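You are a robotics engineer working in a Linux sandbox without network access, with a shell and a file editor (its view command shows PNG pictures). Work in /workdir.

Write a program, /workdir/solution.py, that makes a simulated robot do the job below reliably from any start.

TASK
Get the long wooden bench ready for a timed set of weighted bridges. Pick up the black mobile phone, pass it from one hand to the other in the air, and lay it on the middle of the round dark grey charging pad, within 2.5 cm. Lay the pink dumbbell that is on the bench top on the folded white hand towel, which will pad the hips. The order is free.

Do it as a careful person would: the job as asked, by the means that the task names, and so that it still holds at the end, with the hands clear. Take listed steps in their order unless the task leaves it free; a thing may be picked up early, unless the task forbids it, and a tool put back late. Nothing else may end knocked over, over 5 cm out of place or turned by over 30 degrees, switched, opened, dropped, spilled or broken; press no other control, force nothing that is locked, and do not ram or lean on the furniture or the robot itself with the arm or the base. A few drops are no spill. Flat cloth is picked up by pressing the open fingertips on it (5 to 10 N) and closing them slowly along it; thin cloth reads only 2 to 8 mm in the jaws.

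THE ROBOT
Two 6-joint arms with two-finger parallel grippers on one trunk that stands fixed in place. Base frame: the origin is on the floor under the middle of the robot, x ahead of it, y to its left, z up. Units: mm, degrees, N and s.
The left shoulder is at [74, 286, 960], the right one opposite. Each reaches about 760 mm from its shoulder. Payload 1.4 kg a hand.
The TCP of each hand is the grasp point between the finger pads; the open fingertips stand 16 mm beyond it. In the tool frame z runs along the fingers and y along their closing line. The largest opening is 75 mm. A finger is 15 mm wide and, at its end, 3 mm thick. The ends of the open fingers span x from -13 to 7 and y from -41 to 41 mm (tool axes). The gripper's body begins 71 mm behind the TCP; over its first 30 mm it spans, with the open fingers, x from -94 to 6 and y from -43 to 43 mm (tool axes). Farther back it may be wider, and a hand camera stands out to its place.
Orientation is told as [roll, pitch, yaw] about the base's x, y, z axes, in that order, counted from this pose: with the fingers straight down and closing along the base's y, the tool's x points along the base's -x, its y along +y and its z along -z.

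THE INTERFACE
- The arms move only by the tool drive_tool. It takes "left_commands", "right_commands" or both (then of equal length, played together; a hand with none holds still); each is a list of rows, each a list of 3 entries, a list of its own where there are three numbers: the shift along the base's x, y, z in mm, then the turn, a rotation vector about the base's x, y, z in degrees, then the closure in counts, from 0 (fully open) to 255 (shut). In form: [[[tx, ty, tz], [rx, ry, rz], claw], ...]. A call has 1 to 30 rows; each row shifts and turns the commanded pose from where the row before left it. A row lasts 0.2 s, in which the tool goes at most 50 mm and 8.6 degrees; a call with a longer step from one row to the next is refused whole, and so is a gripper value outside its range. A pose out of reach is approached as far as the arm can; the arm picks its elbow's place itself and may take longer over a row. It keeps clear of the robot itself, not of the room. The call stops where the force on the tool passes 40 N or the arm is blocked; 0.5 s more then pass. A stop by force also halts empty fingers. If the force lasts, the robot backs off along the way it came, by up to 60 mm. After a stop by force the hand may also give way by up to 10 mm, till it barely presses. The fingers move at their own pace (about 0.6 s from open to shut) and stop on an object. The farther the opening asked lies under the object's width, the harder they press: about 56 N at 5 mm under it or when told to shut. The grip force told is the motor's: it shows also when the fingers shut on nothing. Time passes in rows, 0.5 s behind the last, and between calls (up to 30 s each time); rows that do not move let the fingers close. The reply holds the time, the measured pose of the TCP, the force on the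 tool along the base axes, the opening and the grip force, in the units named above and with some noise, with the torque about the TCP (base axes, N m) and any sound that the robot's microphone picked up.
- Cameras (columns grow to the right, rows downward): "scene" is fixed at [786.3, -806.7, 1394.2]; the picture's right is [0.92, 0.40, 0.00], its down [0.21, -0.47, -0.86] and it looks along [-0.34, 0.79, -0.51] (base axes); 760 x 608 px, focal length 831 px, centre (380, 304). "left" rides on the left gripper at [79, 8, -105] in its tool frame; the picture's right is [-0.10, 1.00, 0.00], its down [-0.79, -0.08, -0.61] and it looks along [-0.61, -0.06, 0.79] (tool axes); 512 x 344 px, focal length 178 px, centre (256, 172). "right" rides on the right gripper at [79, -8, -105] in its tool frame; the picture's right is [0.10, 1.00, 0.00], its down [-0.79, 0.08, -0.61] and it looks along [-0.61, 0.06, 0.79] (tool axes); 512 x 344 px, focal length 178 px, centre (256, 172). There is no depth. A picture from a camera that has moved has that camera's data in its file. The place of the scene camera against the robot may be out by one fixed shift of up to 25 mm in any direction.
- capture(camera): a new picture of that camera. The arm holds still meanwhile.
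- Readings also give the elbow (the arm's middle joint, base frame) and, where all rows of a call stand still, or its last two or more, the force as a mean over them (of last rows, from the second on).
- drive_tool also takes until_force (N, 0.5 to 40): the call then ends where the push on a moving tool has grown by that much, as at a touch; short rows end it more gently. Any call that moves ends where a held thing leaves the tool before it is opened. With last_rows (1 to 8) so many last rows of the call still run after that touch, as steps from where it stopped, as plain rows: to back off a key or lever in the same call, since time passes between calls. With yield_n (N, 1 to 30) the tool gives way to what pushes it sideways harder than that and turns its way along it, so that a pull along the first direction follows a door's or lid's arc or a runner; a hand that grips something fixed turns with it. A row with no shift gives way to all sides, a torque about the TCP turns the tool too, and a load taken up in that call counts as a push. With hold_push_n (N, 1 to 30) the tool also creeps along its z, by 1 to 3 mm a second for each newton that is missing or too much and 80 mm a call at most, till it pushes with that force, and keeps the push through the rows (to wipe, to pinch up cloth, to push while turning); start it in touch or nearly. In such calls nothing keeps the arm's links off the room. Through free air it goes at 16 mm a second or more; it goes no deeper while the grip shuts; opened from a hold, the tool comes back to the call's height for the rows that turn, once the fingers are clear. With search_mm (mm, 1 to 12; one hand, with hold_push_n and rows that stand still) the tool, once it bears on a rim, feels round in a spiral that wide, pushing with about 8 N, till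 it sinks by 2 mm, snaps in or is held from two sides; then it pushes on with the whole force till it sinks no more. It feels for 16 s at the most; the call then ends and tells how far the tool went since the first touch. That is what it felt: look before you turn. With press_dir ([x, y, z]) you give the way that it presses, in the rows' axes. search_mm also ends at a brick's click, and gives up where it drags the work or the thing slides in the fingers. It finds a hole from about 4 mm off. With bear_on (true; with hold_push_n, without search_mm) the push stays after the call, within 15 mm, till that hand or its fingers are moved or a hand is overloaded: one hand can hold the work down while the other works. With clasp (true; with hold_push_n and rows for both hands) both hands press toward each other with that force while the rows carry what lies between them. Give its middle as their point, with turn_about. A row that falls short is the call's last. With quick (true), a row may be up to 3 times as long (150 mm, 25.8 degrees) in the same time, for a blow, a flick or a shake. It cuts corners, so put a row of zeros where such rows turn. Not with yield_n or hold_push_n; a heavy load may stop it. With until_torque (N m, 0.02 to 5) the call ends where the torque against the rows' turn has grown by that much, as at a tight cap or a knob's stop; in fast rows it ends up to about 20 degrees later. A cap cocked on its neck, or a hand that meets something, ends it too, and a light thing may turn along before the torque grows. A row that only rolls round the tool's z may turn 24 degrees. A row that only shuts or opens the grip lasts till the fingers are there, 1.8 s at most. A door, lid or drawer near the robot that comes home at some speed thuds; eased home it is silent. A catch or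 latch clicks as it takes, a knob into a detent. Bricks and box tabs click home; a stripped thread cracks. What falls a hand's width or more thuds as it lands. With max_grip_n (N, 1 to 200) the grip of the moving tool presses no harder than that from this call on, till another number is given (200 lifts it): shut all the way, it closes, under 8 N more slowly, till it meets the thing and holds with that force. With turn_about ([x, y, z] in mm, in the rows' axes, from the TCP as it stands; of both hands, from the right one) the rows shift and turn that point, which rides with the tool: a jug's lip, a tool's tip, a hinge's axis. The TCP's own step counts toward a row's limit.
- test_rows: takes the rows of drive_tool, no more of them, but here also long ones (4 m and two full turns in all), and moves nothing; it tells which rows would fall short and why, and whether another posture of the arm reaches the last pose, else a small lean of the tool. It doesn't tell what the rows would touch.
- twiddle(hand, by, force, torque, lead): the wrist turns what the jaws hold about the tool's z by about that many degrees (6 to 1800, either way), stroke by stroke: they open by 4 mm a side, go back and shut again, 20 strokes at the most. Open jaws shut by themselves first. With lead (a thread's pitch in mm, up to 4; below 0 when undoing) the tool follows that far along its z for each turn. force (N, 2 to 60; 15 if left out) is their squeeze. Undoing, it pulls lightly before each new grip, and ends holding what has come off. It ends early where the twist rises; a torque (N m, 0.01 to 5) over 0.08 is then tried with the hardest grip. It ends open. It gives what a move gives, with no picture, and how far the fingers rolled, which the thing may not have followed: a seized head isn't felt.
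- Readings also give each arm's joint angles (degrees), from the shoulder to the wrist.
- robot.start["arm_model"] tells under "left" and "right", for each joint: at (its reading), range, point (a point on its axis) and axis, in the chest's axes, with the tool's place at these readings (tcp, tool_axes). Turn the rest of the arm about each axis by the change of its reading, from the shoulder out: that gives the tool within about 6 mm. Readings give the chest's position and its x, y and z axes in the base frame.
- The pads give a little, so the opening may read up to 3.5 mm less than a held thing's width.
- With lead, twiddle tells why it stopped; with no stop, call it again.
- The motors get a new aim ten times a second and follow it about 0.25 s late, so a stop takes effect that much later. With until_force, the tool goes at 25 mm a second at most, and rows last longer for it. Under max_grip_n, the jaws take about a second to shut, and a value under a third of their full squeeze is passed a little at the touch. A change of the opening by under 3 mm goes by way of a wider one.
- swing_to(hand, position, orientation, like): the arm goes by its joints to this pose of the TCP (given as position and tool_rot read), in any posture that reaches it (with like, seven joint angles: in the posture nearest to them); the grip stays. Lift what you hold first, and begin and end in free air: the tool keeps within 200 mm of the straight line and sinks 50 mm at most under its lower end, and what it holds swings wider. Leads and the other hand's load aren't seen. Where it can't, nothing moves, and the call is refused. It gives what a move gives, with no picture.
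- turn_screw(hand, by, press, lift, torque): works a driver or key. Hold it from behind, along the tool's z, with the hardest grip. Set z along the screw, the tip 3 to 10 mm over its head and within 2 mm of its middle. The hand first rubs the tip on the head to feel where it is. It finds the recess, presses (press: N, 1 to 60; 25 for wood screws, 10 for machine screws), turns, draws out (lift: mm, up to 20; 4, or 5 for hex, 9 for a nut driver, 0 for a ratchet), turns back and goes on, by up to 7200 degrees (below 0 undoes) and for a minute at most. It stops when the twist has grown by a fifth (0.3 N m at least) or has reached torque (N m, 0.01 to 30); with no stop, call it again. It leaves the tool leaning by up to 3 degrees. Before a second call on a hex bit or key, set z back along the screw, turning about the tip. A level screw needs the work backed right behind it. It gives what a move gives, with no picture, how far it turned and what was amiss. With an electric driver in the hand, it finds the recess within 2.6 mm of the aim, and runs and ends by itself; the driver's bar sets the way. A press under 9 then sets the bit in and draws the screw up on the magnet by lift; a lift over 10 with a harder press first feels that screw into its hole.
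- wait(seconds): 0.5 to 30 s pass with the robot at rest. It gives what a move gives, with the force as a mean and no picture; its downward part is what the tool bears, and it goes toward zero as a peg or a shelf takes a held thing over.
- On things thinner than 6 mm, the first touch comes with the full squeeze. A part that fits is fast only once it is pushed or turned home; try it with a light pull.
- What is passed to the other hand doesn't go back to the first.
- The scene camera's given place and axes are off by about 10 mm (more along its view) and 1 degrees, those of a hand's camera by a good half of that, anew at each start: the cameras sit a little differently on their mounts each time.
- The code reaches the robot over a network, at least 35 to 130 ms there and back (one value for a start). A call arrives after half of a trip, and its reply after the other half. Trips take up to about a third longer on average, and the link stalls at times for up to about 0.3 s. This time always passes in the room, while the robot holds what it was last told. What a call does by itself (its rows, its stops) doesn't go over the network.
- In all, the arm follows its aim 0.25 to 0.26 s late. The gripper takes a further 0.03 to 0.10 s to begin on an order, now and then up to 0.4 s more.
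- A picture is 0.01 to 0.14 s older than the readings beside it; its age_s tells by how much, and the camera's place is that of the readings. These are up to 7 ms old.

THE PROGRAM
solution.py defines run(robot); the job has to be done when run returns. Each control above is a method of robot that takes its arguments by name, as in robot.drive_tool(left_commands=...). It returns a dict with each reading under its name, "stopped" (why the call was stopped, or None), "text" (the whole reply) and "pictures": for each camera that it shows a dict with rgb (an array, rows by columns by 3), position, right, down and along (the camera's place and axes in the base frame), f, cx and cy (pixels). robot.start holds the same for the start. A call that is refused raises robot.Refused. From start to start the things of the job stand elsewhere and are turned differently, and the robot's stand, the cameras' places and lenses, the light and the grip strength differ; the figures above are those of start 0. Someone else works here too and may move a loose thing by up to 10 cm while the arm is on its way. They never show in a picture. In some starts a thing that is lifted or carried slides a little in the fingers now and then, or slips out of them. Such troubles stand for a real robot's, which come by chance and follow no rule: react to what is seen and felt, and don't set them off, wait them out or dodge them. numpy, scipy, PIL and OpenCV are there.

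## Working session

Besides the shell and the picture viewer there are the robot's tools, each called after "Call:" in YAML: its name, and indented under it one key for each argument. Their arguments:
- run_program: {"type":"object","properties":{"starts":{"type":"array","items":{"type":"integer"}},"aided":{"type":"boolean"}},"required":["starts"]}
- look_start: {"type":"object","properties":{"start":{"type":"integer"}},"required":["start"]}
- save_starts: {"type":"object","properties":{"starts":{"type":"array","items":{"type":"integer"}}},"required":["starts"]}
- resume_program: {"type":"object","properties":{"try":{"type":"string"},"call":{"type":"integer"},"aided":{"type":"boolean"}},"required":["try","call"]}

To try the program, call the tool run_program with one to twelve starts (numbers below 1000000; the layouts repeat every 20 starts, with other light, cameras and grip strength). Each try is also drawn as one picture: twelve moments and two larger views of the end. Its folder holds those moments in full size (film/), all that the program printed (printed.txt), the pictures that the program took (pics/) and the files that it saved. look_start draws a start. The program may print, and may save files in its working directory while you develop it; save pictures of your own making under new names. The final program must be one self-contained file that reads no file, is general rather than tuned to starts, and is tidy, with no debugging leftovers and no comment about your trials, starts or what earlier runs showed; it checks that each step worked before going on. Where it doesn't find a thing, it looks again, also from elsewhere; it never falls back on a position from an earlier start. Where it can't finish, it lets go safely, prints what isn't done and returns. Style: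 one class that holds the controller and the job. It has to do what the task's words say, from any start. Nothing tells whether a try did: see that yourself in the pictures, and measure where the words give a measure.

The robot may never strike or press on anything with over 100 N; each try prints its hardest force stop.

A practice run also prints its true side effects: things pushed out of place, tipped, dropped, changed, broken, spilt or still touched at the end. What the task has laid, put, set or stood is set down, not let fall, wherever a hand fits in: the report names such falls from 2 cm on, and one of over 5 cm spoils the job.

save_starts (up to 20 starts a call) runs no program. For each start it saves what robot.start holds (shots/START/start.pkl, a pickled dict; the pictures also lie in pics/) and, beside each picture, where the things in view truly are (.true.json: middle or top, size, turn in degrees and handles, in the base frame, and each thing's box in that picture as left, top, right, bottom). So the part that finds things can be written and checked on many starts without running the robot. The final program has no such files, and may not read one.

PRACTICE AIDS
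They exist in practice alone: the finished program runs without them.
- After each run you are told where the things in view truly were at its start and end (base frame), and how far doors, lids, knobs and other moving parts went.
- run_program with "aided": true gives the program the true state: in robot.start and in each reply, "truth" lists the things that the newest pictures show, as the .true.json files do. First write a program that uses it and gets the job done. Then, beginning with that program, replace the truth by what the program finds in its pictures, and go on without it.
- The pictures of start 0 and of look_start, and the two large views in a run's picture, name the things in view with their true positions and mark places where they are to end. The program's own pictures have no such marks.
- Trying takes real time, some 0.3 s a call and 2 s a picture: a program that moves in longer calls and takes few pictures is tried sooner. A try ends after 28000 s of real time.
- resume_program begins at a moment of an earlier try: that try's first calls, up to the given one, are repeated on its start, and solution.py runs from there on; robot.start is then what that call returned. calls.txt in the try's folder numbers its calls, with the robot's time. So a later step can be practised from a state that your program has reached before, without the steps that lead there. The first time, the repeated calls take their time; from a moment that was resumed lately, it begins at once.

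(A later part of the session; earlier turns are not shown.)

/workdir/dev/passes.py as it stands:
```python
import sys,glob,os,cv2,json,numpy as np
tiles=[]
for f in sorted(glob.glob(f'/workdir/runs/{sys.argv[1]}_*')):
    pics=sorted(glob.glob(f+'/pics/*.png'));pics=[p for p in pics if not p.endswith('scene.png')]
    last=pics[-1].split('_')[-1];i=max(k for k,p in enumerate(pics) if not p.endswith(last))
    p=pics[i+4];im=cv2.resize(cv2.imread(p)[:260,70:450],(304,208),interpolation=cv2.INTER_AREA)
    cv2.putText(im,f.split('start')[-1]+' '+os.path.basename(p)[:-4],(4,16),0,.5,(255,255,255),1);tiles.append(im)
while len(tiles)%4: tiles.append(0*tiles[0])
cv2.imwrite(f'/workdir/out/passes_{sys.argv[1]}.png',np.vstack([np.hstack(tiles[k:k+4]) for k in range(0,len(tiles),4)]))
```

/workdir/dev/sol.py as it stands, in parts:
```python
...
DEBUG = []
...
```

Call:
run_program:
  starts: [31411,31412,31413,31414,31415,31416,31417,31418,31419,552007,552013,552010]

```text
start 31411: the program ran to its end; ended at 209 s after 116 calls; force stops 0; side effects: none; picture: runs/023_start31411/film.png
truly, at the start (base frame, mm): mobile phone middle [442.0, -318.0, 785.0], turned 0.0 degrees; charging pad top [630.0, -130.0, 790.0], turned 0.0 degrees; dumbbell middle [429.0, -214.0, 810.0], turned -177.0 degrees; hand towel middle [560.0, 170.0, 791.0]; phone reset key middle [495.0, -304.0, 790.0], slid to -0.0 (shut 0.0, open 1.0); phone start key middle [495.0, -332.0, 790.0], slid to -0.0 (shut 0.0, open 1.0); timer start key middle [635.0, -312.0, 844.0], slid to -0.0 (shut 0.0, open 2.0); timer reset key middle [635.0, -362.0, 844.0], slid to -0.0 (shut 0.0, open 2.0); timer dial middle [640.0, -420.0, 855.0], turned to -0.0 degrees (shut -45.0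, open 45.0); left bench drawer middle [503.0, 50.0, 649.0], slid to 0.0 (shut 0.0, open 360.0); interval timer middle [645.0, -370.0, 811.0], turned -90.0 degrees; charging pad middle [630.0, -130.0, 785.0], turned 0.0 degrees
truly, at the end (base frame, mm): mobile phone middle [634.0, -131.0, 795.0], turned 145.0 degrees; charging pad top [630.0, -130.0, 790.0], turned 0.0 degrees; dumbbell middle [549.0, 177.0, 823.0], turned 106.0 degrees; hand towel middle [560.0, 170.0, 791.0]; trainer plunger middle [610.0, -580.0, 833.0], slid to -0.0 (shut 0.0, open 15.0); finger press trainer middle [610.0, -580.0, 797.0], turned 0.0 degrees; timer dial middle [640.0, -420.0, 855.0], turned to -0.0 degrees (shut -45.0, open 45.0); middle bench drawer middle [503.0, -480.0, 649.0], slid to 0.0 (shut 0.0, open 360.0); timer reset key middle [635.0, -362.0, 844.0], slid to -0.0 (shut 0.0, open 2.0); timer start key middle [635.0, -312.0, 844.0], slid to -0.0 (shut 0.0, open 2.0)
truly, parts that move: phone reset key slides from 0 (shut) to 1 (open) mm: -0 at the start, -0 to -0 on the way, -0 at the end; phone start key slides from 0 (shut) to 1 (open) mm: -0 at the start, -0 to -0 on the way, -0 at the end; timer start key slides from 0 (shut) to 2 (open) mm: -0 at the start, -0 to -0 on the way, -0 at the end; timer reset key slides from 0 (shut) to 2 (open) mm: -0 at the start, -0 to -0 on the way, -0 at the end; timer dial turns from -45 (shut) to 45 (open) degrees: -0 at the start, -0 to -0 on the way, -0 at the end; left bench drawer slides from 0 (shut) to 360 (open) mm: 0 at the start, 0 to 0 on the way, 0 at the end; trainer plunger slides from 0 (shut) to 15 (open) mm: -0 at the start, -0 to -0 on the way, -0 at the end; middle bench drawer slides from 0 (shut) to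 360 (open) mm: 0 at the start, 0 to 0 on the way, 0 at the end
Trouble: the dumbbell has moved.
Done.

start 31412: the program ran to its end; ended at 170 s after 110 calls; force stops 0; side effects: none; picture: runs/023_start31412/film.png
truly, at the start (base frame, mm): mobile phone middle [488.0, -214.0, 785.0], turned 0.0 degrees; charging pad top [630.0, -80.0, 790.0], turned 0.0 degrees; dumbbell middle [361.0, -100.0, 810.0], turned 158.0 degrees; hand towel middle [560.0, 220.0, 791.0]; left bench drawer middle [503.0, 100.0, 649.0], slid to 0.0 (shut 0.0, open 360.0); trainer plunger middle [610.0, -530.0, 833.0], slid to -0.0 (shut 0.0, open 15.0); charging pad middle [630.0, -80.0, 785.0], turned 0.0 degrees; finger press trainer middle [610.0, -530.0, 797.0], turned 0.0 degrees; phone reset key middle [541.0, -200.0, 790.0], slid to -0.0 (shut 0.0, open 1.0); timer dial middle [640.0, -370.0, 855.0], turned to -0.0 degrees (shut -45.0, open 45.0)
truly, at the end (base frame, mm): mobile phone middle [634.0, -83.0, 795.0], turned 147.0 degrees; charging pad top [630.0, -80.0, 790.0], turned 0.0 degrees; dumbbell middle [561.0, 217.0, 823.0], turned 179.0 degrees; hand towel middle [560.0, 220.0, 791.0]; trainer plunger middle [610.0, -530.0, 833.0], slid to -0.0 (shut 0.0, open 15.0); finger press trainer middle [610.0, -530.0, 797.0], turned 0.0 degrees; middle bench drawer middle [503.0, -430.0, 649.0], slid to 0.0 (shut 0.0, open 360.0); timer dial middle [640.0, -370.0, 855.0], turned to -0.0 degrees (shut -45.0, open 45.0)
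truly, parts that move: left bench drawer slides from 0 (shut) to 360 (open) mm: 0 at the start, 0 to 0 on the way, 0 at the end; trainer plunger slides from 0 (shut) to 15 (open) mm: -0 at the start, -0 to -0 on the way, -0 at the end; phone reset key slides from 0 (shut) to 1 (open) mm: -0 at the start, -0 to -0 on the way, -0 at the end; timer dial turns from -45 (shut) to 45 (open) degrees: -0 at the start, -0 to -0 on the way, -0 at the end; middle bench drawer slides from 0 (shut) to 360 (open) mm: 0 at the start, 0 to 0 on the way, 0 at the end; phone start key slides from 0 (shut) to 1 (open) mm: -0 at the start, -0 to -0 on the way, -0 at the end; timer start key slides from 0 (shut) to 2 (open) mm: -0 at the start, -0 to -0 on the way, -0 at the end; timer reset key slides from 0 (shut) to 2 (open) mm: -0 at the start, -0 to -0 on the way, -0 at the end
Done.

start 31413: the program ran to its end; ended at 168 s after 115 calls; force stops 0; side effects: none; picture: runs/023_start31413/film.png
truly, at the start (base frame, mm): mobile phone middle [315.0, -245.0, 785.0], turned 0.0 degrees; charging pad top [580.0, -30.0, 790.0], turned 0.0 degrees; dumbbell middle [290.0, 49.0, 810.0], turned 110.0 degrees; hand towel middle [510.0, 270.0, 791.0]; phone reset key middle [368.0, -231.0, 790.0], slid to -0.0 (shut 0.0, open 1.0); phone start key middle [368.0, -259.0, 790.0], slid to -0.0 (shut 0.0, open 1.0); timer start key middle [585.0, -212.0, 844.0], slid to -0.0 (shut 0.0, open 2.0); timer reset key middle [585.0, -262.0, 844.0], slid to -0.0 (shut 0.0, open 2.0); charging pad middle [580.0, -30.0, 785.0], turned 0.0 degrees; interval timer middle [595.0, -270.0, 811.0], turned -90.0 degrees; timer dial middle [590.0, -320.0, 855.0], turned to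 -0.0 degrees (shut -45.0, open 45.0); left bench drawer middle [453.0, 150.0, 649.0], slid to 0.0 (shut 0.0, open 360.0); lid middle [750.0, -150.0, 990.0], turned -80.0 degrees
truly, at the end (base frame, mm): mobile phone middle [583.0, -33.0, 795.0], turned -18.0 degrees; charging pad top [580.0, -30.0, 790.0], turned 0.0 degrees; dumbbell middle [498.0, 258.0, 823.0], turned 100.0 degrees; hand towel middle [510.0, 270.0, 791.0]; trainer plunger middle [560.0, -480.0, 833.0], slid to -0.0 (shut 0.0, open 15.0); finger press trainer middle [560.0, -480.0, 797.0], turned 0.0 degrees; timer dial middle [590.0, -320.0, 855.0], turned to -0.0 degrees (shut -45.0, open 45.0); middle bench drawer middle [453.0, -380.0, 649.0], slid to 0.0 (shut 0.0, open 360.0); timer reset key middle [585.0, -262.0, 844.0], slid to -0.0 (shut 0.0, open 2.0); interval timer middle [595.0, -270.0, 811.0], turned -90.0 degrees
truly, parts that move: phone reset key slides from 0 (shut) to 1 (open) mm: -0 at the start, -0 to -0 on the way, -0 at the end; phone start key slides from 0 (shut) to 1 (open) mm: -0 at the start, -0 to -0 on the way, -0 at the end; timer start key slides from 0 (shut) to 2 (open) mm: -0 at the start, -0 to -0 on the way, -0 at the end; timer reset key slides from 0 (shut) to 2 (open) mm: -0 at the start, -0 to -0 on the way, -0 at the end; timer dial turns from -45 (shut) to 45 (open) degrees: -0 at the start, -0 to -0 on the way, -0 at the end; left bench drawer slides from 0 (shut) to 360 (open) mm: 0 at the start, 0 to 0 on the way, 0 at the end; trainer plunger slides from 0 (shut) to 15 (open) mm: -0 at the start, -0 to -0 on the way, -0 at the end; middle bench drawer slides from 0 (shut) to 360 (open) mm: 0 at the start, 0 to 0 on the way, 0 at the end
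Done.

start 31414: the program ran to its end; ended at 174 s after 103 calls; force stops 0; side effects: none; picture: runs/023_start31414/film.png
truly, at the start (base frame, mm): mobile phone middle [459.0, -220.0, 785.0], turned 0.0 degrees; charging pad top [630.0, -80.0, 790.0], turned 0.0 degrees; dumbbell middle [465.0, -88.0, 810.0], turned -22.0 degrees; hand towel middle [560.0, 220.0, 791.0]; left bench drawer middle [503.0, 100.0, 649.0], slid to 0.0 (shut 0.0, open 360.0); trainer plunger middle [610.0, -530.0, 833.0], slid to -0.0 (shut 0.0, open 15.0); finger press trainer middle [610.0, -530.0, 797.0], turned 0.0 degrees; phone start key middle [512.0, -234.0, 790.0], slid to -0.0 (shut 0.0, open 1.0); charging pad middle [630.0, -80.0, 785.0], turned 0.0 degrees; phone reset key middle [512.0, -206.0, 790.0], slid to -0.0 (shut 0.0, open 1.0); timer dial middle [640.0, -370.0, 855.0], turned to -0.0 degrees (shut -45.0, open 45.0)
truly, at the end (base frame, mm): mobile phone middle [632.0, -80.0, 795.0], turned 148.0 degrees; charging pad top [630.0, -80.0, 790.0], turned 0.0 degrees; dumbbell middle [562.0, 218.0, 823.0], turned -74.0 degrees; hand towel middle [560.0, 220.0, 791.0]; trainer plunger middle [610.0, -530.0, 833.0], slid to -0.0 (shut 0.0, open 15.0); finger press trainer middle [610.0, -530.0, 797.0], turned 0.0 degrees; middle bench drawer middle [503.0, -430.0, 649.0], slid to 0.0 (shut 0.0, open 360.0); timer dial middle [640.0, -370.0, 855.0], turned to -0.0 degrees (shut -45.0, open 45.0)
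truly, parts that move: left bench drawer slides from 0 (shut) to 360 (open) mm: 0 at the start, 0 to 0 on the way, 0 at the end; trainer plunger slides from 0 (shut) to 15 (open) mm: -0 at the start, -0 to -0 on the way, -0 at the end; phone start key slides from 0 (shut) to 1 (open) mm: -0 at the start, -0 to -0 on the way, -0 at the end; phone reset key slides from 0 (shut) to 1 (open) mm: -0 at the start, -0 to -0 on the way, -0 at the end; timer dial turns from -45 (shut) to 45 (open) degrees: -0 at the start, -0 to -0 on the way, -0 at the end; middle bench drawer slides from 0 (shut) to 360 (open) mm: 0 at the start, 0 to 0 on the way, 0 at the end; timer start key slides from 0 (shut) to 2 (open) mm: -0 at the start, -0 to -0 on the way, -0 at the end; timer reset key slides from 0 (shut) to 2 (open) mm: -0 at the start, -0 to -0 on the way, -0 at the end
Done.

start 31415: the program ran to its end; ended at 212 s after 127 calls; force stops 0; side effects: none; picture: runs/023_start31415/film.png
truly, at the start (base frame, mm): mobile phone middle [360.0, -171.0, 785.0], turned 0.0 degrees; charging pad top [630.0, -30.0, 790.0], turned 0.0 degrees; dumbbell middle [438.0, -53.0, 810.0], turned -171.0 degrees; hand towel middle [560.0, 270.0, 791.0]; phone reset key middle [413.0, -157.0, 790.0], slid to -0.0 (shut 0.0, open 1.0); phone start key middle [413.0, -185.0, 790.0], slid to -0.0 (shut 0.0, open 1.0); timer start key middle [635.0, -212.0, 844.0], slid to -0.0 (shut 0.0, open 2.0); timer reset key middle [635.0, -262.0, 844.0], slid to -0.0 (shut 0.0, open 2.0); charging pad middle [630.0, -30.0, 785.0], turned 0.0 degrees; left bench drawer middle [503.0, 150.0, 649.0], slid to 0.0 (shut 0.0, open 360.0); interval timer middle [645.0, -270.0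, 811.0], turned -90.0 degrees; timer dial middle [640.0, -320.0, 855.0], turned to -0.0 degrees (shut -45.0, open 45.0)
truly, at the end (base frame, mm): mobile phone middle [632.0, -34.0, 795.0], turned 155.0 degrees; charging pad top [630.0, -30.0, 790.0], turned 0.0 degrees; dumbbell middle [543.0, 270.0, 823.0], turned 119.0 degrees; hand towel middle [560.0, 270.0, 791.0]; trainer plunger middle [610.0, -480.0, 833.0], slid to -0.0 (shut 0.0, open 15.0); finger press trainer middle [610.0, -480.0, 797.0], turned 0.0 degrees; middle bench drawer middle [503.0, -380.0, 649.0], slid to 0.0 (shut 0.0, open 360.0); timer dial middle [640.0, -320.0, 855.0], turned to -0.0 degrees (shut -45.0, open 45.0)
truly, parts that move: phone reset key slides from 0 (shut) to 1 (open) mm: -0 at the start, -0 to -0 on the way, -0 at the end; phone start key slides from 0 (shut) to 1 (open) mm: -0 at the start, -0 to -0 on the way, -0 at the end; timer start key slides from 0 (shut) to 2 (open) mm: -0 at the start, -0 to -0 on the way, -0 at the end; timer reset key slides from 0 (shut) to 2 (open) mm: -0 at the start, -0 to -0 on the way, -0 at the end; left bench drawer slides from 0 (shut) to 360 (open) mm: 0 at the start, 0 to 0 on the way, 0 at the end; timer dial turns from -45 (shut) to 45 (open) degrees: -0 at the start, -0 to -0 on the way, -0 at the end; trainer plunger slides from 0 (shut) to 15 (open) mm: -0 at the start, -0 to -0 on the way, -0 at the end; middle bench drawer slides from 0 (shut) to 360 (open) mm: 0 at the start, 0 to 0 on the way, 0 at the end
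Done.

start 31416: the program ran to its end; ended at 188 s after 121 calls; force stops 0; side effects: none; picture: runs/023_start31416/film.png
truly, at the start (base frame, mm): mobile phone middle [422.0, -222.0, 785.0], turned 0.0 degrees; charging pad top [630.0, -80.0, 790.0], turned 0.0 degrees; dumbbell middle [460.0, -74.0, 810.0], turned -21.0 degrees; hand towel middle [560.0, 220.0, 791.0]; phone reset key middle [475.0, -208.0, 790.0], slid to -0.0 (shut 0.0, open 1.0); phone start key middle [475.0, -236.0, 790.0], slid to -0.0 (shut 0.0, open 1.0); left bench drawer middle [503.0, 100.0, 649.0], slid to 0.0 (shut 0.0, open 360.0); timer start key middle [635.0, -262.0, 844.0], slid to -0.0 (shut 0.0, open 2.0); timer reset key middle [635.0, -312.0, 844.0], slid to -0.0 (shut 0.0, open 2.0); charging pad middle [630.0, -80.0, 785.0], turned 0.0 degrees; timer dial middle [640.0, -370.0, 855.0], turned to -0.0 degrees (shut -45.0, open 45.0); interval timer middle [645.0, -320.0, 811.0], turned -90.0 degrees
truly, at the end (base frame, mm): mobile phone middle [632.0, -83.0, 795.0], turned 145.0 degrees; charging pad top [630.0, -80.0, 790.0], turned 0.0 degrees; dumbbell middle [564.0, 218.0, 823.0], turned -63.0 degrees; hand towel middle [560.0, 220.0, 791.0]; trainer plunger middle [610.0, -530.0, 833.0], slid to -0.0 (shut 0.0, open 15.0); finger press trainer middle [610.0, -530.0, 797.0], turned 0.0 degrees; middle bench drawer middle [503.0, -430.0, 649.0], slid to 0.0 (shut 0.0, open 360.0); timer dial middle [640.0, -370.0, 855.0], turned to -0.0 degrees (shut -45.0, open 45.0)
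truly, parts that move: phone reset key slides from 0 (shut) to 1 (open) mm: -0 at the start, -0 to -0 on the way, -0 at the end; phone start key slides from 0 (shut) to 1 (open) mm: -0 at the start, -0 to -0 on the way, -0 at the end; left bench drawer slides from 0 (shut) to 360 (open) mm: 0 at the start, 0 to 0 on the way, 0 at the end; timer start key slides from 0 (shut) to 2 (open) mm: -0 at the start, -0 to -0 on the way, -0 at the end; timer reset key slides from 0 (shut) to 2 (open) mm: -0 at the start, -0 to -0 on the way, -0 at the end; timer dial turns from -45 (shut) to 45 (open) degrees: -0 at the start, -0 to -0 on the way, -0 at the end; trainer plunger slides from 0 (shut) to 15 (open) mm: -0 at the start, -0 to -0 on the way, -0 at the end; middle bench drawer slides from 0 (shut) to 360 (open) mm: 0 at the start, 0 to 0 on the way, 0 at the end
Trouble: the phone has moved.
Done.

start 31417: the program ran to its end; ended at 158 s after 105 calls; force stops 0; side effects: none; picture: runs/023_start31417/film.png
truly, at the start (base frame, mm): mobile phone middle [434.0, 235.0, 785.0], turned 45.0 degrees; charging pad top [537.0, 424.0, 790.0], turned 45.0 degrees; dumbbell middle [313.0, 250.0, 810.0], turned -132.0 degrees; hand towel middle [275.0, 587.0, 791.0]; phone reset key middle [461.0, 282.0, 790.0], slid to -0.0 (shut 0.0, open 1.0); phone start key middle [481.0, 262.0, 790.0], slid to -0.0 (shut 0.0, open 1.0); charging pad middle [537.0, 424.0, 785.0], turned 45.0 degrees; left bench drawer middle [320.0, 462.0, 649.0], slid to 0.0 (shut 0.0, open 360.0); timer start key middle [670.0, 299.0, 844.0], slid to -0.0 (shut 0.0, open 2.0)
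truly, at the end (base frame, mm): mobile phone middle [545.0, 425.0, 795.0], turned -156.0 degrees; charging pad top [537.0, 424.0, 790.0], turned 45.0 degrees; dumbbell middle [276.0, 569.0, 823.0], turned -46.0 degrees; hand towel middle [275.0, 587.0, 791.0]; phone start key middle [491.0, 416.0, 800.0], slid to -0.0 (shut 0.0, open 1.0); phone reset key middle [503.0, 391.0, 800.0], slid to -0.0 (shut 0.0, open 1.0); charging pad middle [537.0, 424.0, 785.0], turned 45.0 degrees
truly, parts that move: phone reset key slides from 0 (shut) to 1 (open) mm: -0 at the start, -0 to -0 on the way, -0 at the end; phone start key slides from 0 (shut) to 1 (open) mm: -0 at the start, -0 to -0 on the way, -0 at the end; left bench drawer slides from 0 (shut) to 360 (open) mm: 0 at the start, 0 to 0 on the way, 0 at the end; timer start key slides from 0 (shut) to 2 (open) mm: -0 at the start, -0 to -0 on the way, -0 at the end; timer reset key slides from 0 (shut) to 2 (open) mm: -0 at the start, -0 to -0 on the way, -0 at the end; timer dial turns from -45 (shut) to 45 (open) degrees: -0 at the start, -0 to -0 on the way, -0 at the end; middle bench drawer slides from 0 (shut) to 360 (open) mm: 0 at the start, 0 to 0 on the way, 0 at the end
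Done.

start 31418: the program ran to its end; ended at 200 s after 117 calls; force stops 0; side effects: none; picture: runs/023_start31418/film.png
truly, at the start (base frame, mm): mobile phone middle [434.0, -217.0, 785.0], turned 0.0 degrees; charging pad top [630.0, -80.0, 790.0], turned 0.0 degrees; dumbbell middle [328.0, -30.0, 810.0], turned 108.0 degrees; hand towel middle [560.0, 220.0, 791.0]; trainer plunger middle [610.0, -530.0, 833.0], slid to -0.0 (shut 0.0, open 15.0); phone start key middle [487.0, -231.0, 790.0], slid to -0.0 (shut 0.0, open 1.0); finger press trainer middle [610.0, -530.0, 797.0], turned 0.0 degrees; phone reset key middle [487.0, -203.0, 790.0], slid to -0.0 (shut 0.0, open 1.0); timer dial middle [640.0, -370.0, 855.0], turned to -0.0 degrees (shut -45.0, open 45.0); middle bench drawer middle [503.0, -430.0, 649.0], slid to 0.0 (shut 0.0, open 360.0); timer reset key middle [635.0, -312.0, 844.0], slid to -0.0 (shut 0.0, open 2.0)
truly, at the end (base frame, mm): mobile phone middle [629.0, -82.0, 795.0], turned 146.0 degrees; charging pad top [630.0, -80.0, 790.0], turned 0.0 degrees; dumbbell middle [568.0, 226.0, 823.0], turned 178.0 degrees; hand towel middle [560.0, 220.0, 791.0]; trainer plunger middle [610.0, -530.0, 833.0], slid to -0.0 (shut 0.0, open 15.0); finger press trainer middle [610.0, -530.0, 797.0], turned 0.0 degrees; middle bench drawer middle [503.0, -430.0, 649.0], slid to 0.0 (shut 0.0, open 360.0)
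truly, parts that move: trainer plunger slides from 0 (shut) to 15 (open) mm: -0 at the start, -0 to -0 on the way, -0 at the end; phone start key slides from 0 (shut) to 1 (open) mm: -0 at the start, -0 to -0 on the way, -0 at the end; phone reset key slides from 0 (shut) to 1 (open) mm: -0 at the start, -0 to -0 on the way, -0 at the end; timer dial turns from -45 (shut) to 45 (open) degrees: -0 at the start, -0 to -0 on the way, -0 at the end; middle bench drawer slides from 0 (shut) to 360 (open) mm: 0 at the start, 0 to 0 on the way, 0 at the end; timer reset key slides from 0 (shut) to 2 (open) mm: -0 at the start, -0 to -0 on the way, -0 at the end; left bench drawer slides from 0 (shut) to 360 (open) mm: 0 at the start, 0 to 0 on the way, 0 at the end; timer start key slides from 0 (shut) to 2 (open) mm: -0 at the start, -0 to -0 on the way, -0 at the end
Trouble: the dumbbell has moved.
Done.

start 31419: the program ran to its end; ended at 217 s after 135 calls; force stops 0; side effects: none; picture: runs/023_start31419/film.png
truly, at the start (base frame, mm): mobile phone middle [324.0, -176.0, 785.0], turned 0.0 degrees; charging pad top [580.0, -80.0, 790.0], turned 0.0 degrees; dumbbell middle [369.0, -59.0, 810.0], turned -5.0 degrees; hand towel middle [510.0, 220.0, 791.0]; phone reset key middle [377.0, -162.0, 790.0], slid to -0.0 (shut 0.0, open 1.0); phone start key middle [377.0, -190.0, 790.0], slid to -0.0 (shut 0.0, open 1.0); timer start key middle [585.0, -262.0, 844.0], slid to -0.0 (shut 0.0, open 2.0); timer reset key middle [585.0, -312.0, 844.0], slid to -0.0 (shut 0.0, open 2.0); charging pad middle [580.0, -80.0, 785.0], turned 0.0 degrees; left bench drawer middle [453.0, 100.0, 649.0], slid to 0.0 (shut 0.0, open 360.0); interval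 timer middle [595.0, -320.0, 811.0], turned -90.0 degrees; timer dial middle [590.0, -370.0, 855.0], turned to -0.0 degrees (shut -45.0, open 45.0)
truly, at the end (base frame, mm): mobile phone middle [583.0, -81.0, 795.0], turned 171.0 degrees; charging pad top [580.0, -80.0, 790.0], turned 0.0 degrees; dumbbell middle [485.0, 215.0, 823.0], turned -72.0 degrees; hand towel middle [510.0, 219.0, 791.0]; trainer plunger middle [560.0, -530.0, 833.0], slid to -0.0 (shut 0.0, open 15.0); finger press trainer middle [560.0, -530.0, 797.0], turned 0.0 degrees; timer dial middle [590.0, -370.0, 855.0], turned to -0.0 degrees (shut -45.0, open 45.0); middle bench drawer middle [453.0, -430.0, 649.0], slid to 0.0 (shut 0.0, open 360.0); timer reset key middle [585.0, -312.0, 844.0], slid to -0.0 (shut 0.0, open 2.0); interval timer middle [595.0, -320.0, 811.0], turned -90.0 degrees; timer start key middle [585.0, -262.0, 844.0], slid to -0.0 (shut 0.0, open 2.0)
truly, parts that move: phone reset key slides from 0 (shut) to 1 (open) mm: -0 at the start, -0 to -0 on the way, -0 at the end; phone start key slides from 0 (shut) to 1 (open) mm: -0 at the start, -0 to -0 on the way, -0 at the end; timer start key slides from 0 (shut) to 2 (open) mm: -0 at the start, -0 to -0 on the way, -0 at the end; timer reset key slides from 0 (shut) to 2 (open) mm: -0 at the start, -0 to -0 on the way, -0 at the end; left bench drawer slides from 0 (shut) to 360 (open) mm: 0 at the start, 0 to 0 on the way, 0 at the end; timer dial turns from -45 (shut) to 45 (open) degrees: -0 at the start, -0 to -0 on the way, -0 at the end; trainer plunger slides from 0 (shut) to 15 (open) mm: -0 at the start, -0 to -0 on the way, -0 at the end; middle bench drawer slides from 0 (shut) to 360 (open) mm: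 0 at the start, 0 to 0 on the way, 0 at the end
Done.

start 552007: the program ran to its end; ended at 159 s after 106 calls; force stops 0; side effects: none; picture: runs/023_start552007/film.png
truly, at the start (base frame, mm): mobile phone middle [419.0, 57.0, 785.0], turned 45.0 degrees; charging pad top [502.0, 318.0, 790.0], turned 45.0 degrees; dumbbell middle [279.0, 199.0, 810.0], turned 137.0 degrees; hand towel middle [240.0, 481.0, 791.0]; charging pad middle [502.0, 318.0, 785.0], turned 45.0 degrees; phone reset key middle [447.0, 104.0, 790.0], slid to -0.0 (shut 0.0, open 1.0); phone start key middle [466.0, 84.0, 790.0], slid to -0.0 (shut 0.0, open 1.0); left bench drawer middle [285.0, 356.0, 649.0], slid to 0.0 (shut 0.0, open 360.0); timer start key middle [634.0, 193.0, 844.0], slid to -0.0 (shut 0.0, open 2.0); timer reset key middle [670.0, 158.0, 844.0], slid to -0.0 (shut 0.0, open 2.0)
truly, at the end (base frame, mm): mobile phone middle [509.0, 317.0, 795.0], turned -156.0 degrees; charging pad top [502.0, 318.0, 790.0], turned 45.0 degrees; dumbbell middle [253.0, 486.0, 823.0], turned 149.0 degrees; hand towel middle [239.0, 482.0, 791.0]; phone start key middle [455.0, 309.0, 800.0], slid to -0.0 (shut 0.0, open 1.0); phone reset key middle [466.0, 283.0, 800.0], slid to -0.0 (shut 0.0, open 1.0); left bench drawer middle [285.0, 356.0, 649.0], slid to 0.0 (shut 0.0, open 360.0); charging pad middle [502.0, 318.0, 785.0], turned 45.0 degrees
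truly, parts that move: phone reset key slides from 0 (shut) to 1 (open) mm: -0 at the start, -0 to -0 on the way, -0 at the end; phone start key slides from 0 (shut) to 1 (open) mm: -0 at the start, -0 to -0 on the way, -0 at the end; left bench drawer slides from 0 (shut) to 360 (open) mm: 0 at the start, 0 to 0 on the way, 0 at the end; timer start key slides from 0 (shut) to 2 (open) mm: -0 at the start, -0 to -0 on the way, -0 at the end; timer reset key slides from 0 (shut) to 2 (open) mm: -0 at the start, -0 to -0 on the way, -0 at the end; timer dial turns from -45 (shut) to 45 (open) degrees: -0 at the start, -0 to -0 on the way, -0 at the end; middle bench drawer slides from 0 (shut) to 360 (open) mm: 0 at the start, 0 to 0 on the way, 0 at the end; trainer plunger slides from 0 (shut) to 15 (open) mm: -0 at the start, -0 to -0 on the way, -0 at the end
Done.

start 552013: the program ran to its end; ended at 159 s after 98 calls; force stops 0; side effects: none; picture: runs/023_start552013/film.png
truly, at the start (base frame, mm): mobile phone middle [315.0, -245.0, 785.0], turned 0.0 degrees; charging pad top [580.0, -30.0, 790.0], turned 0.0 degrees; dumbbell middle [290.0, 49.0, 810.0], turned 110.0 degrees; hand towel middle [510.0, 270.0, 791.0]; phone reset key middle [368.0, -231.0, 790.0], slid to -0.0 (shut 0.0, open 1.0); phone start key middle [368.0, -259.0, 790.0], slid to -0.0 (shut 0.0, open 1.0); timer start key middle [585.0, -212.0, 844.0], slid to -0.0 (shut 0.0, open 2.0); left bench drawer middle [453.0, 150.0, 649.0], slid to 0.0 (shut 0.0, open 360.0); charging pad middle [580.0, -30.0, 785.0], turned 0.0 degrees; timer reset key middle [585.0, -262.0, 844.0], slid to -0.0 (shut 0.0, open 2.0); interval timer middle [595.0, -270.0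, 811.0], turned -90.0 degrees; timer dial middle [590.0, -320.0, 855.0], turned to -0.0 degrees (shut -45.0, open 45.0)
truly, at the end (base frame, mm): mobile phone middle [583.0, -31.0, 795.0], turned -19.0 degrees; charging pad top [580.0, -30.0, 790.0], turned 0.0 degrees; dumbbell middle [507.0, 260.0, 823.0], turned 100.0 degrees; hand towel middle [510.0, 270.0, 791.0]; trainer plunger middle [560.0, -480.0, 833.0], slid to -0.0 (shut 0.0, open 15.0); finger press trainer middle [560.0, -480.0, 797.0], turned 0.0 degrees; timer dial middle [590.0, -320.0, 855.0], turned to -0.0 degrees (shut -45.0, open 45.0); middle bench drawer middle [453.0, -380.0, 649.0], slid to 0.0 (shut 0.0, open 360.0); timer reset key middle [585.0, -262.0, 844.0], slid to -0.0 (shut 0.0, open 2.0)
truly, parts that move: phone reset key slides from 0 (shut) to 1 (open) mm: -0 at the start, -0 to -0 on the way, -0 at the end; phone start key slides from 0 (shut) to 1 (open) mm: -0 at the start, -0 to -0 on the way, -0 at the end; timer start key slides from 0 (shut) to 2 (open) mm: -0 at the start, -0 to -0 on the way, -0 at the end; left bench drawer slides from 0 (shut) to 360 (open) mm: 0 at the start, 0 to 0 on the way, 0 at the end; timer reset key slides from 0 (shut) to 2 (open) mm: -0 at the start, -0 to -0 on the way, -0 at the end; timer dial turns from -45 (shut) to 45 (open) degrees: -0 at the start, -0 to -0 on the way, -0 at the end; trainer plunger slides from 0 (shut) to 15 (open) mm: -0 at the start, -0 to -0 on the way, -0 at the end; middle bench drawer slides from 0 (shut) to 360 (open) mm: 0 at the start, 0 to 0 on the way, 0 at the end
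Done.

start 552010: the program ran to its end; ended at 173 s after 106 calls; force stops 0; side effects: none; picture: runs/023_start552010/film.png
truly, at the start (base frame, mm): mobile phone middle [494.0, -138.0, 785.0], turned 0.0 degrees; charging pad top [630.0, -30.0, 790.0], turned 0.0 degrees; dumbbell middle [357.0, -11.0, 810.0], turned -80.0 degrees; hand towel middle [560.0, 270.0, 791.0]; trainer plunger middle [610.0, -480.0, 833.0], slid to -0.0 (shut 0.0, open 15.0); finger press trainer middle [610.0, -480.0, 797.0], turned 0.0 degrees; left bench drawer middle [503.0, 150.0, 649.0], slid to 0.0 (shut 0.0, open 360.0); phone reset key middle [547.0, -124.0, 790.0], slid to -0.0 (shut 0.0, open 1.0); charging pad middle [630.0, -30.0, 785.0], turned 0.0 degrees; timer dial middle [640.0, -320.0, 855.0], turned to -0.0 degrees (shut -45.0, open 45.0); phone start key middle [547.0, -152.0, 790.0], slid to -0.0 (shut 0.0, open 1.0); middle bench drawer middle [503.0, -380.0, 649.0], slid to 0.0 (shut 0.0, open 360.0); timer reset key middle [635.0, -262.0, 844.0], slid to -0.0 (shut 0.0, open 2.0)
truly, at the end (base frame, mm): mobile phone middle [631.0, -31.0, 795.0], turned 151.0 degrees; charging pad top [630.0, -30.0, 790.0], turned 0.0 degrees; dumbbell middle [560.0, 268.0, 823.0], turned 3.0 degrees; hand towel middle [560.0, 270.0, 791.0]; trainer plunger middle [610.0, -480.0, 833.0], slid to -0.0 (shut 0.0, open 15.0); finger press trainer middle [610.0, -480.0, 797.0], turned 0.0 degrees; middle bench drawer middle [503.0, -380.0, 649.0], slid to 0.0 (shut 0.0, open 360.0)
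truly, parts that move: trainer plunger slides from 0 (shut) to 15 (open) mm: -0 at the start, -0 to -0 on the way, -0 at the end; left bench drawer slides from 0 (shut) to 360 (open) mm: 0 at the start, 0 to 0 on the way, 0 at the end; phone reset key slides from 0 (shut) to 1 (open) mm: -0 at the start, -0 to -0 on the way, -0 at the end; timer dial turns from -45 (shut) to 45 (open) degrees: -0 at the start, -0 to -0 on the way, -0 at the end; phone start key slides from 0 (shut) to 1 (open) mm: -0 at the start, -0 to -0 on the way, -0 at the end; middle bench drawer slides from 0 (shut) to 360 (open) mm: 0 at the start, 0 to 0 on the way, 0 at the end; timer reset key slides from 0 (shut) to 2 (open) mm: -0 at the start, -0 to -0 on the way, -0 at the end; timer start key slides from 0 (shut) to 2 (open) mm: -0 at the start, -0 to -0 on the way, -0 at the end
Done.
```

```bash
cd /workdir/dev; export OMP_NUM_THREADS=1; python3 passes.py 023; cat > t1.py <<'E'
import glob,cv2,numpy as np,os
rows=[]
for n in ('022_start31404','022_start31405','022_start31408','022_start31410'):
    fs=sorted(glob.glob(f'/workdir/runs/{n}/pics/*scene.png'))[1:10]
    t=[]
    for f in fs:
        im=cv2.resize(cv2.imread(f),(210,168),interpolation=cv2.INTER_AREA);cv2.putText(im,n[-5:]+' '+os.path.basename(f)[:3],(3,13),0,.45,(0,255,0),1);t.append(im)
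    while len(t)<9: t.append(0*t[0])
    rows.append(np.hstack(t))
cv2.imwrite('/workdir/out/t.jpg',np.vstack(rows),[1,90])
E
python3 t1.py; for n in 022_start31404 022_start31405 022_start31408 022_start31410; do ls /workdir/runs/$n/pics/*.png | xargs -n1 basename | sed 's/_scene.png/S/;s/_left.png/l/;s/_right.png/r/' | tr '\n' ' '; echo; done
```

```text
000l 000r 000S 004S 007l 008S 010l 013l 015l 026S 029l 030S 033l 036l 038l 066S 067S 070r 071S 073r 077r 079r 082r 086r 091r 094r 096l 099l 102l 106l 110l 115l 120l 125l 130l 132l 134l 136l 151S 152S 153S 
000l 000r 000S 004S 007l 008S 011l 014l 016l 028S 031l 032S 035l 037l 039l 066S 067S 070r 071S 073r 077r 079r 082r 086r 091r 093r 106S 109r 110S 112r 115r 118r 123r 127r 130r 132l 136l 138l 142l 147l 151l 157l 160l 163l 173S 174S 175S 
000l 000r 000S 004S 007l 008S 011l 014l 018l 049S 050S 053r 054S 057r 060r 062r 066r 074r 078r 081r 088S 091r 092S 094r 097r 102r 105r 110r 112r 115l 118l 122l 125l 130l 136l 139l 141l 156S 157S 158S 
000l 000r 000S 004S 007l 008S 011l 013l 015l 042S 043S 046r 047S 049r 052r 056r 059r 064r 074S 077r 078S 080r 082r 087r 090r 095r 097r 100l 102l 105l 112l 116l 122l 125l 128l 142S 143S 144S 
```

View /workdir/out/passes_023.png

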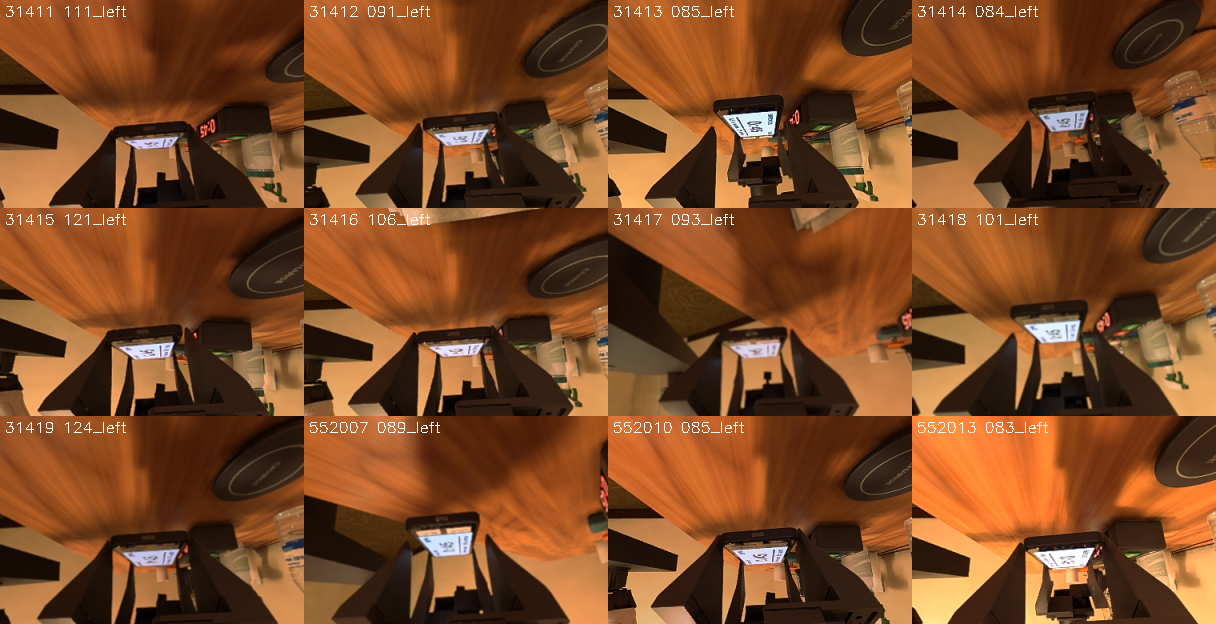

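View /workdir/out/t.jpg

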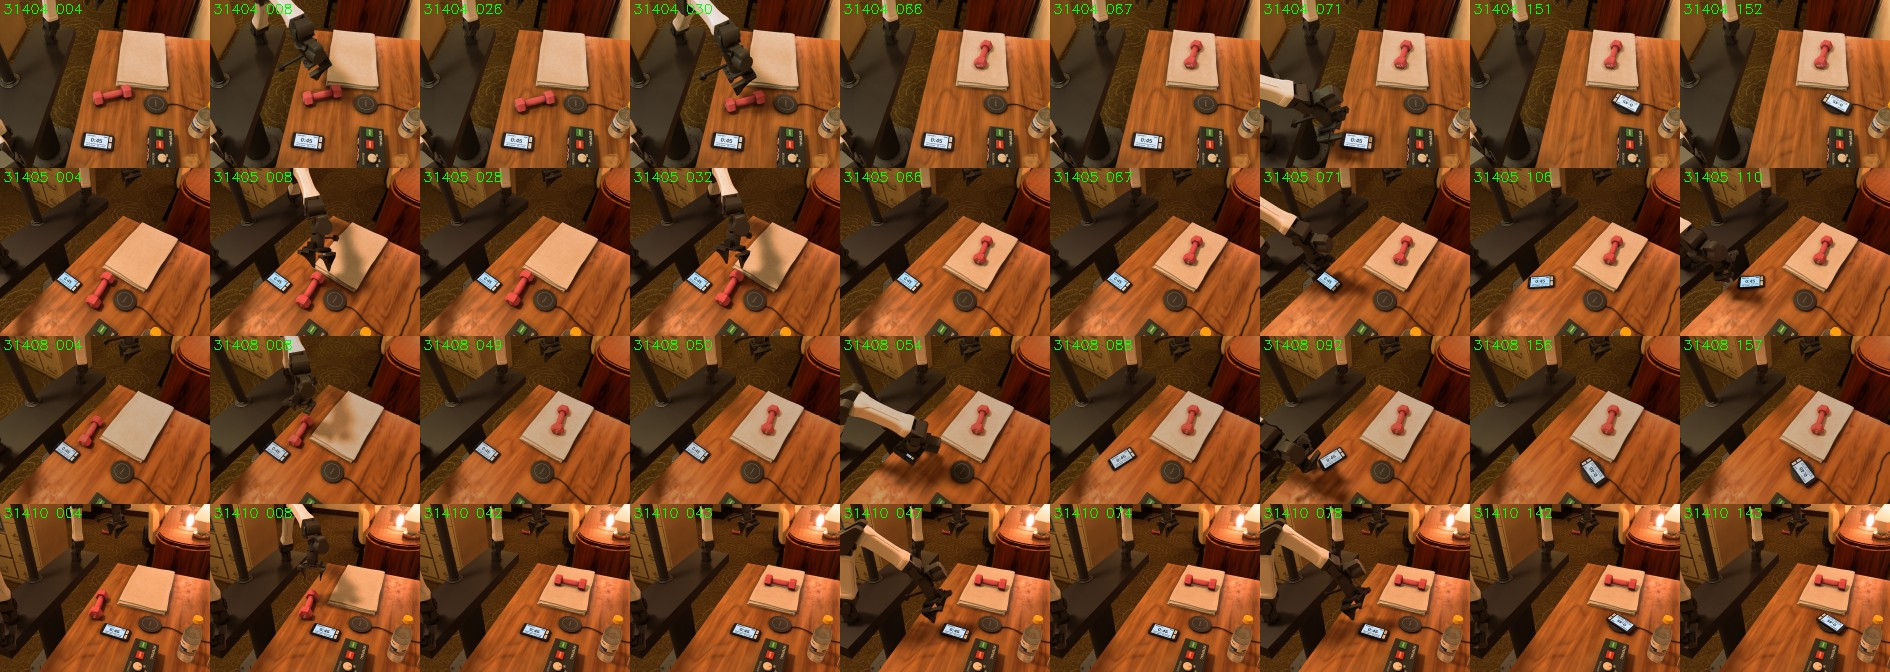

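```bash
cd /workdir/dev; export OMP_NUM_THREADS=1; cat > t1.py <<'E'
import glob,cv2,numpy as np,os,json
rows=[]
for n,hand in (('022_start90213','left'),('022_start31401','left'),('023_start31411','left'),('023_start31418','left'),('022_start31402','right'),('023_start31416','right')):
    fs=sorted(glob.glob(f'/workdir/runs/{n}/pics/*.png'))[3:]
    num=[int(os.path.basename(f)[:3]) for f in fs]
    k=[i for i in range(2,len(fs)) if fs[i].endswith('scene.png') and not fs[i-1].endswith('scene.png') and 1<num[i]-num[i-1]<9 and (hand=='left' or fs[i-1].endswith('right.png'))][0]
    print(n,[os.path.basename(f)[:5] for f in fs[max(k-6,0):k+2]])
    hs=[f for f in fs[:k] if not f.endswith('scene.png')][-2:]
    ss=[[f for f in fs[:k] if f.endswith('scene.png')][-1],fs[k]]
    t=[]
    for f in hs+ss:
        im=cv2.resize(cv2.imread(f),(256,172) if f in hs else (215,172),interpolation=cv2.INTER_AREA)
        z=json.load(open(f[:-4]+'.json'))['position'][2]
        cv2.putText(im,n.split('start')[1]+' '+os.path.basename(f)[:5]+(f' z{z:.0f}' if f in hs else ''),(3,13),0,.45,(0,255,0),1);t.append(im)
    rows.append(np.hstack(t))
cv2.imwrite('/workdir/out/t.jpg',np.hstack([np.vstack(rows[:3]),np.vstack(rows[3:])]),[1,90])
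E
python3 t1.py
```

```text
022_start90213 ['004_s', '007_l', '008_s', '011_l', '013_l', '020_s', '023_l']
022_start31401 ['004_s', '007_l', '008_s', '011_l', '013_l', '020_s', '023_l']
023_start31411 ['004_s', '008_s', '013_l', '014_s', '016_l', '021_l', '028_s', '032_s']
023_start31418 ['004_s', '007_l', '008_s', '011_l', '013_l', '020_s', '023_l']
022_start31402 ['042_s', '043_s', '046_r', '047_s', '049_r', '053_r', '060_s', '063_r']
023_start31416 ['047_s', '048_s', '051_r', '052_s', '054_r', '058_r', '064_s', '067_r']
```

View /workdir/out/t.jpg

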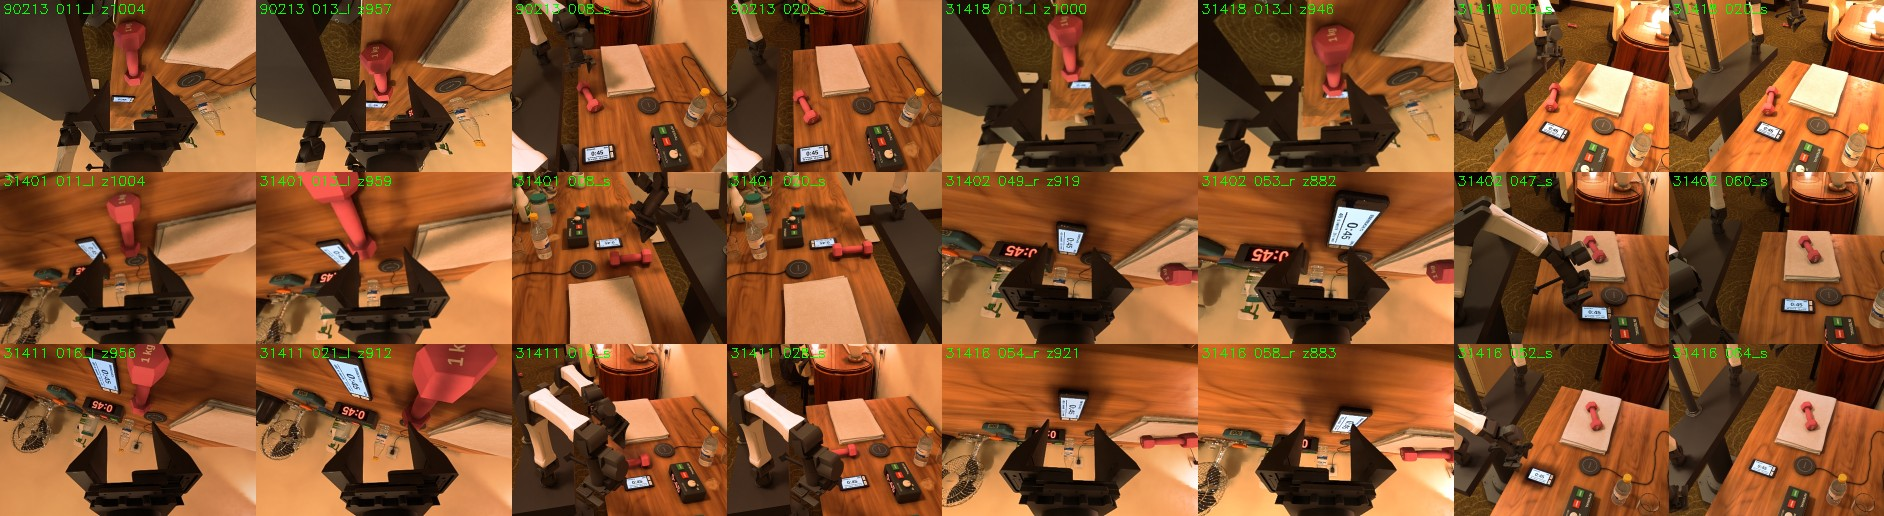

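```bash
cd /workdir; cmp solution.py dev/final_b.py && cmp solution.py runs/023_start552010/solution.py && echo "same as tested"; grep -n "^import\|^from\|^class\|open(\|print(" solution.py; grep -c "DEV\|DEBUG\|truth" solution.py; tail -5 solution.py
```

```text
same as tested
7:import itertools
9:import cv2
10:import numpy as np
11:from scipy.spatial.transform import Rotation
610:class BenchJob:
1228:                print(f"Trouble while clearing up: {trouble}.")
1238:                print(f"Trouble: {trouble}.")
1251:        print("Not done: " + "; ".join(undone) + "." if undone else "Done.")
0
        print("Not done: " + "; ".join(undone) + "." if undone else "Done.")


def run(robot):
    BenchJob(robot).run()
```

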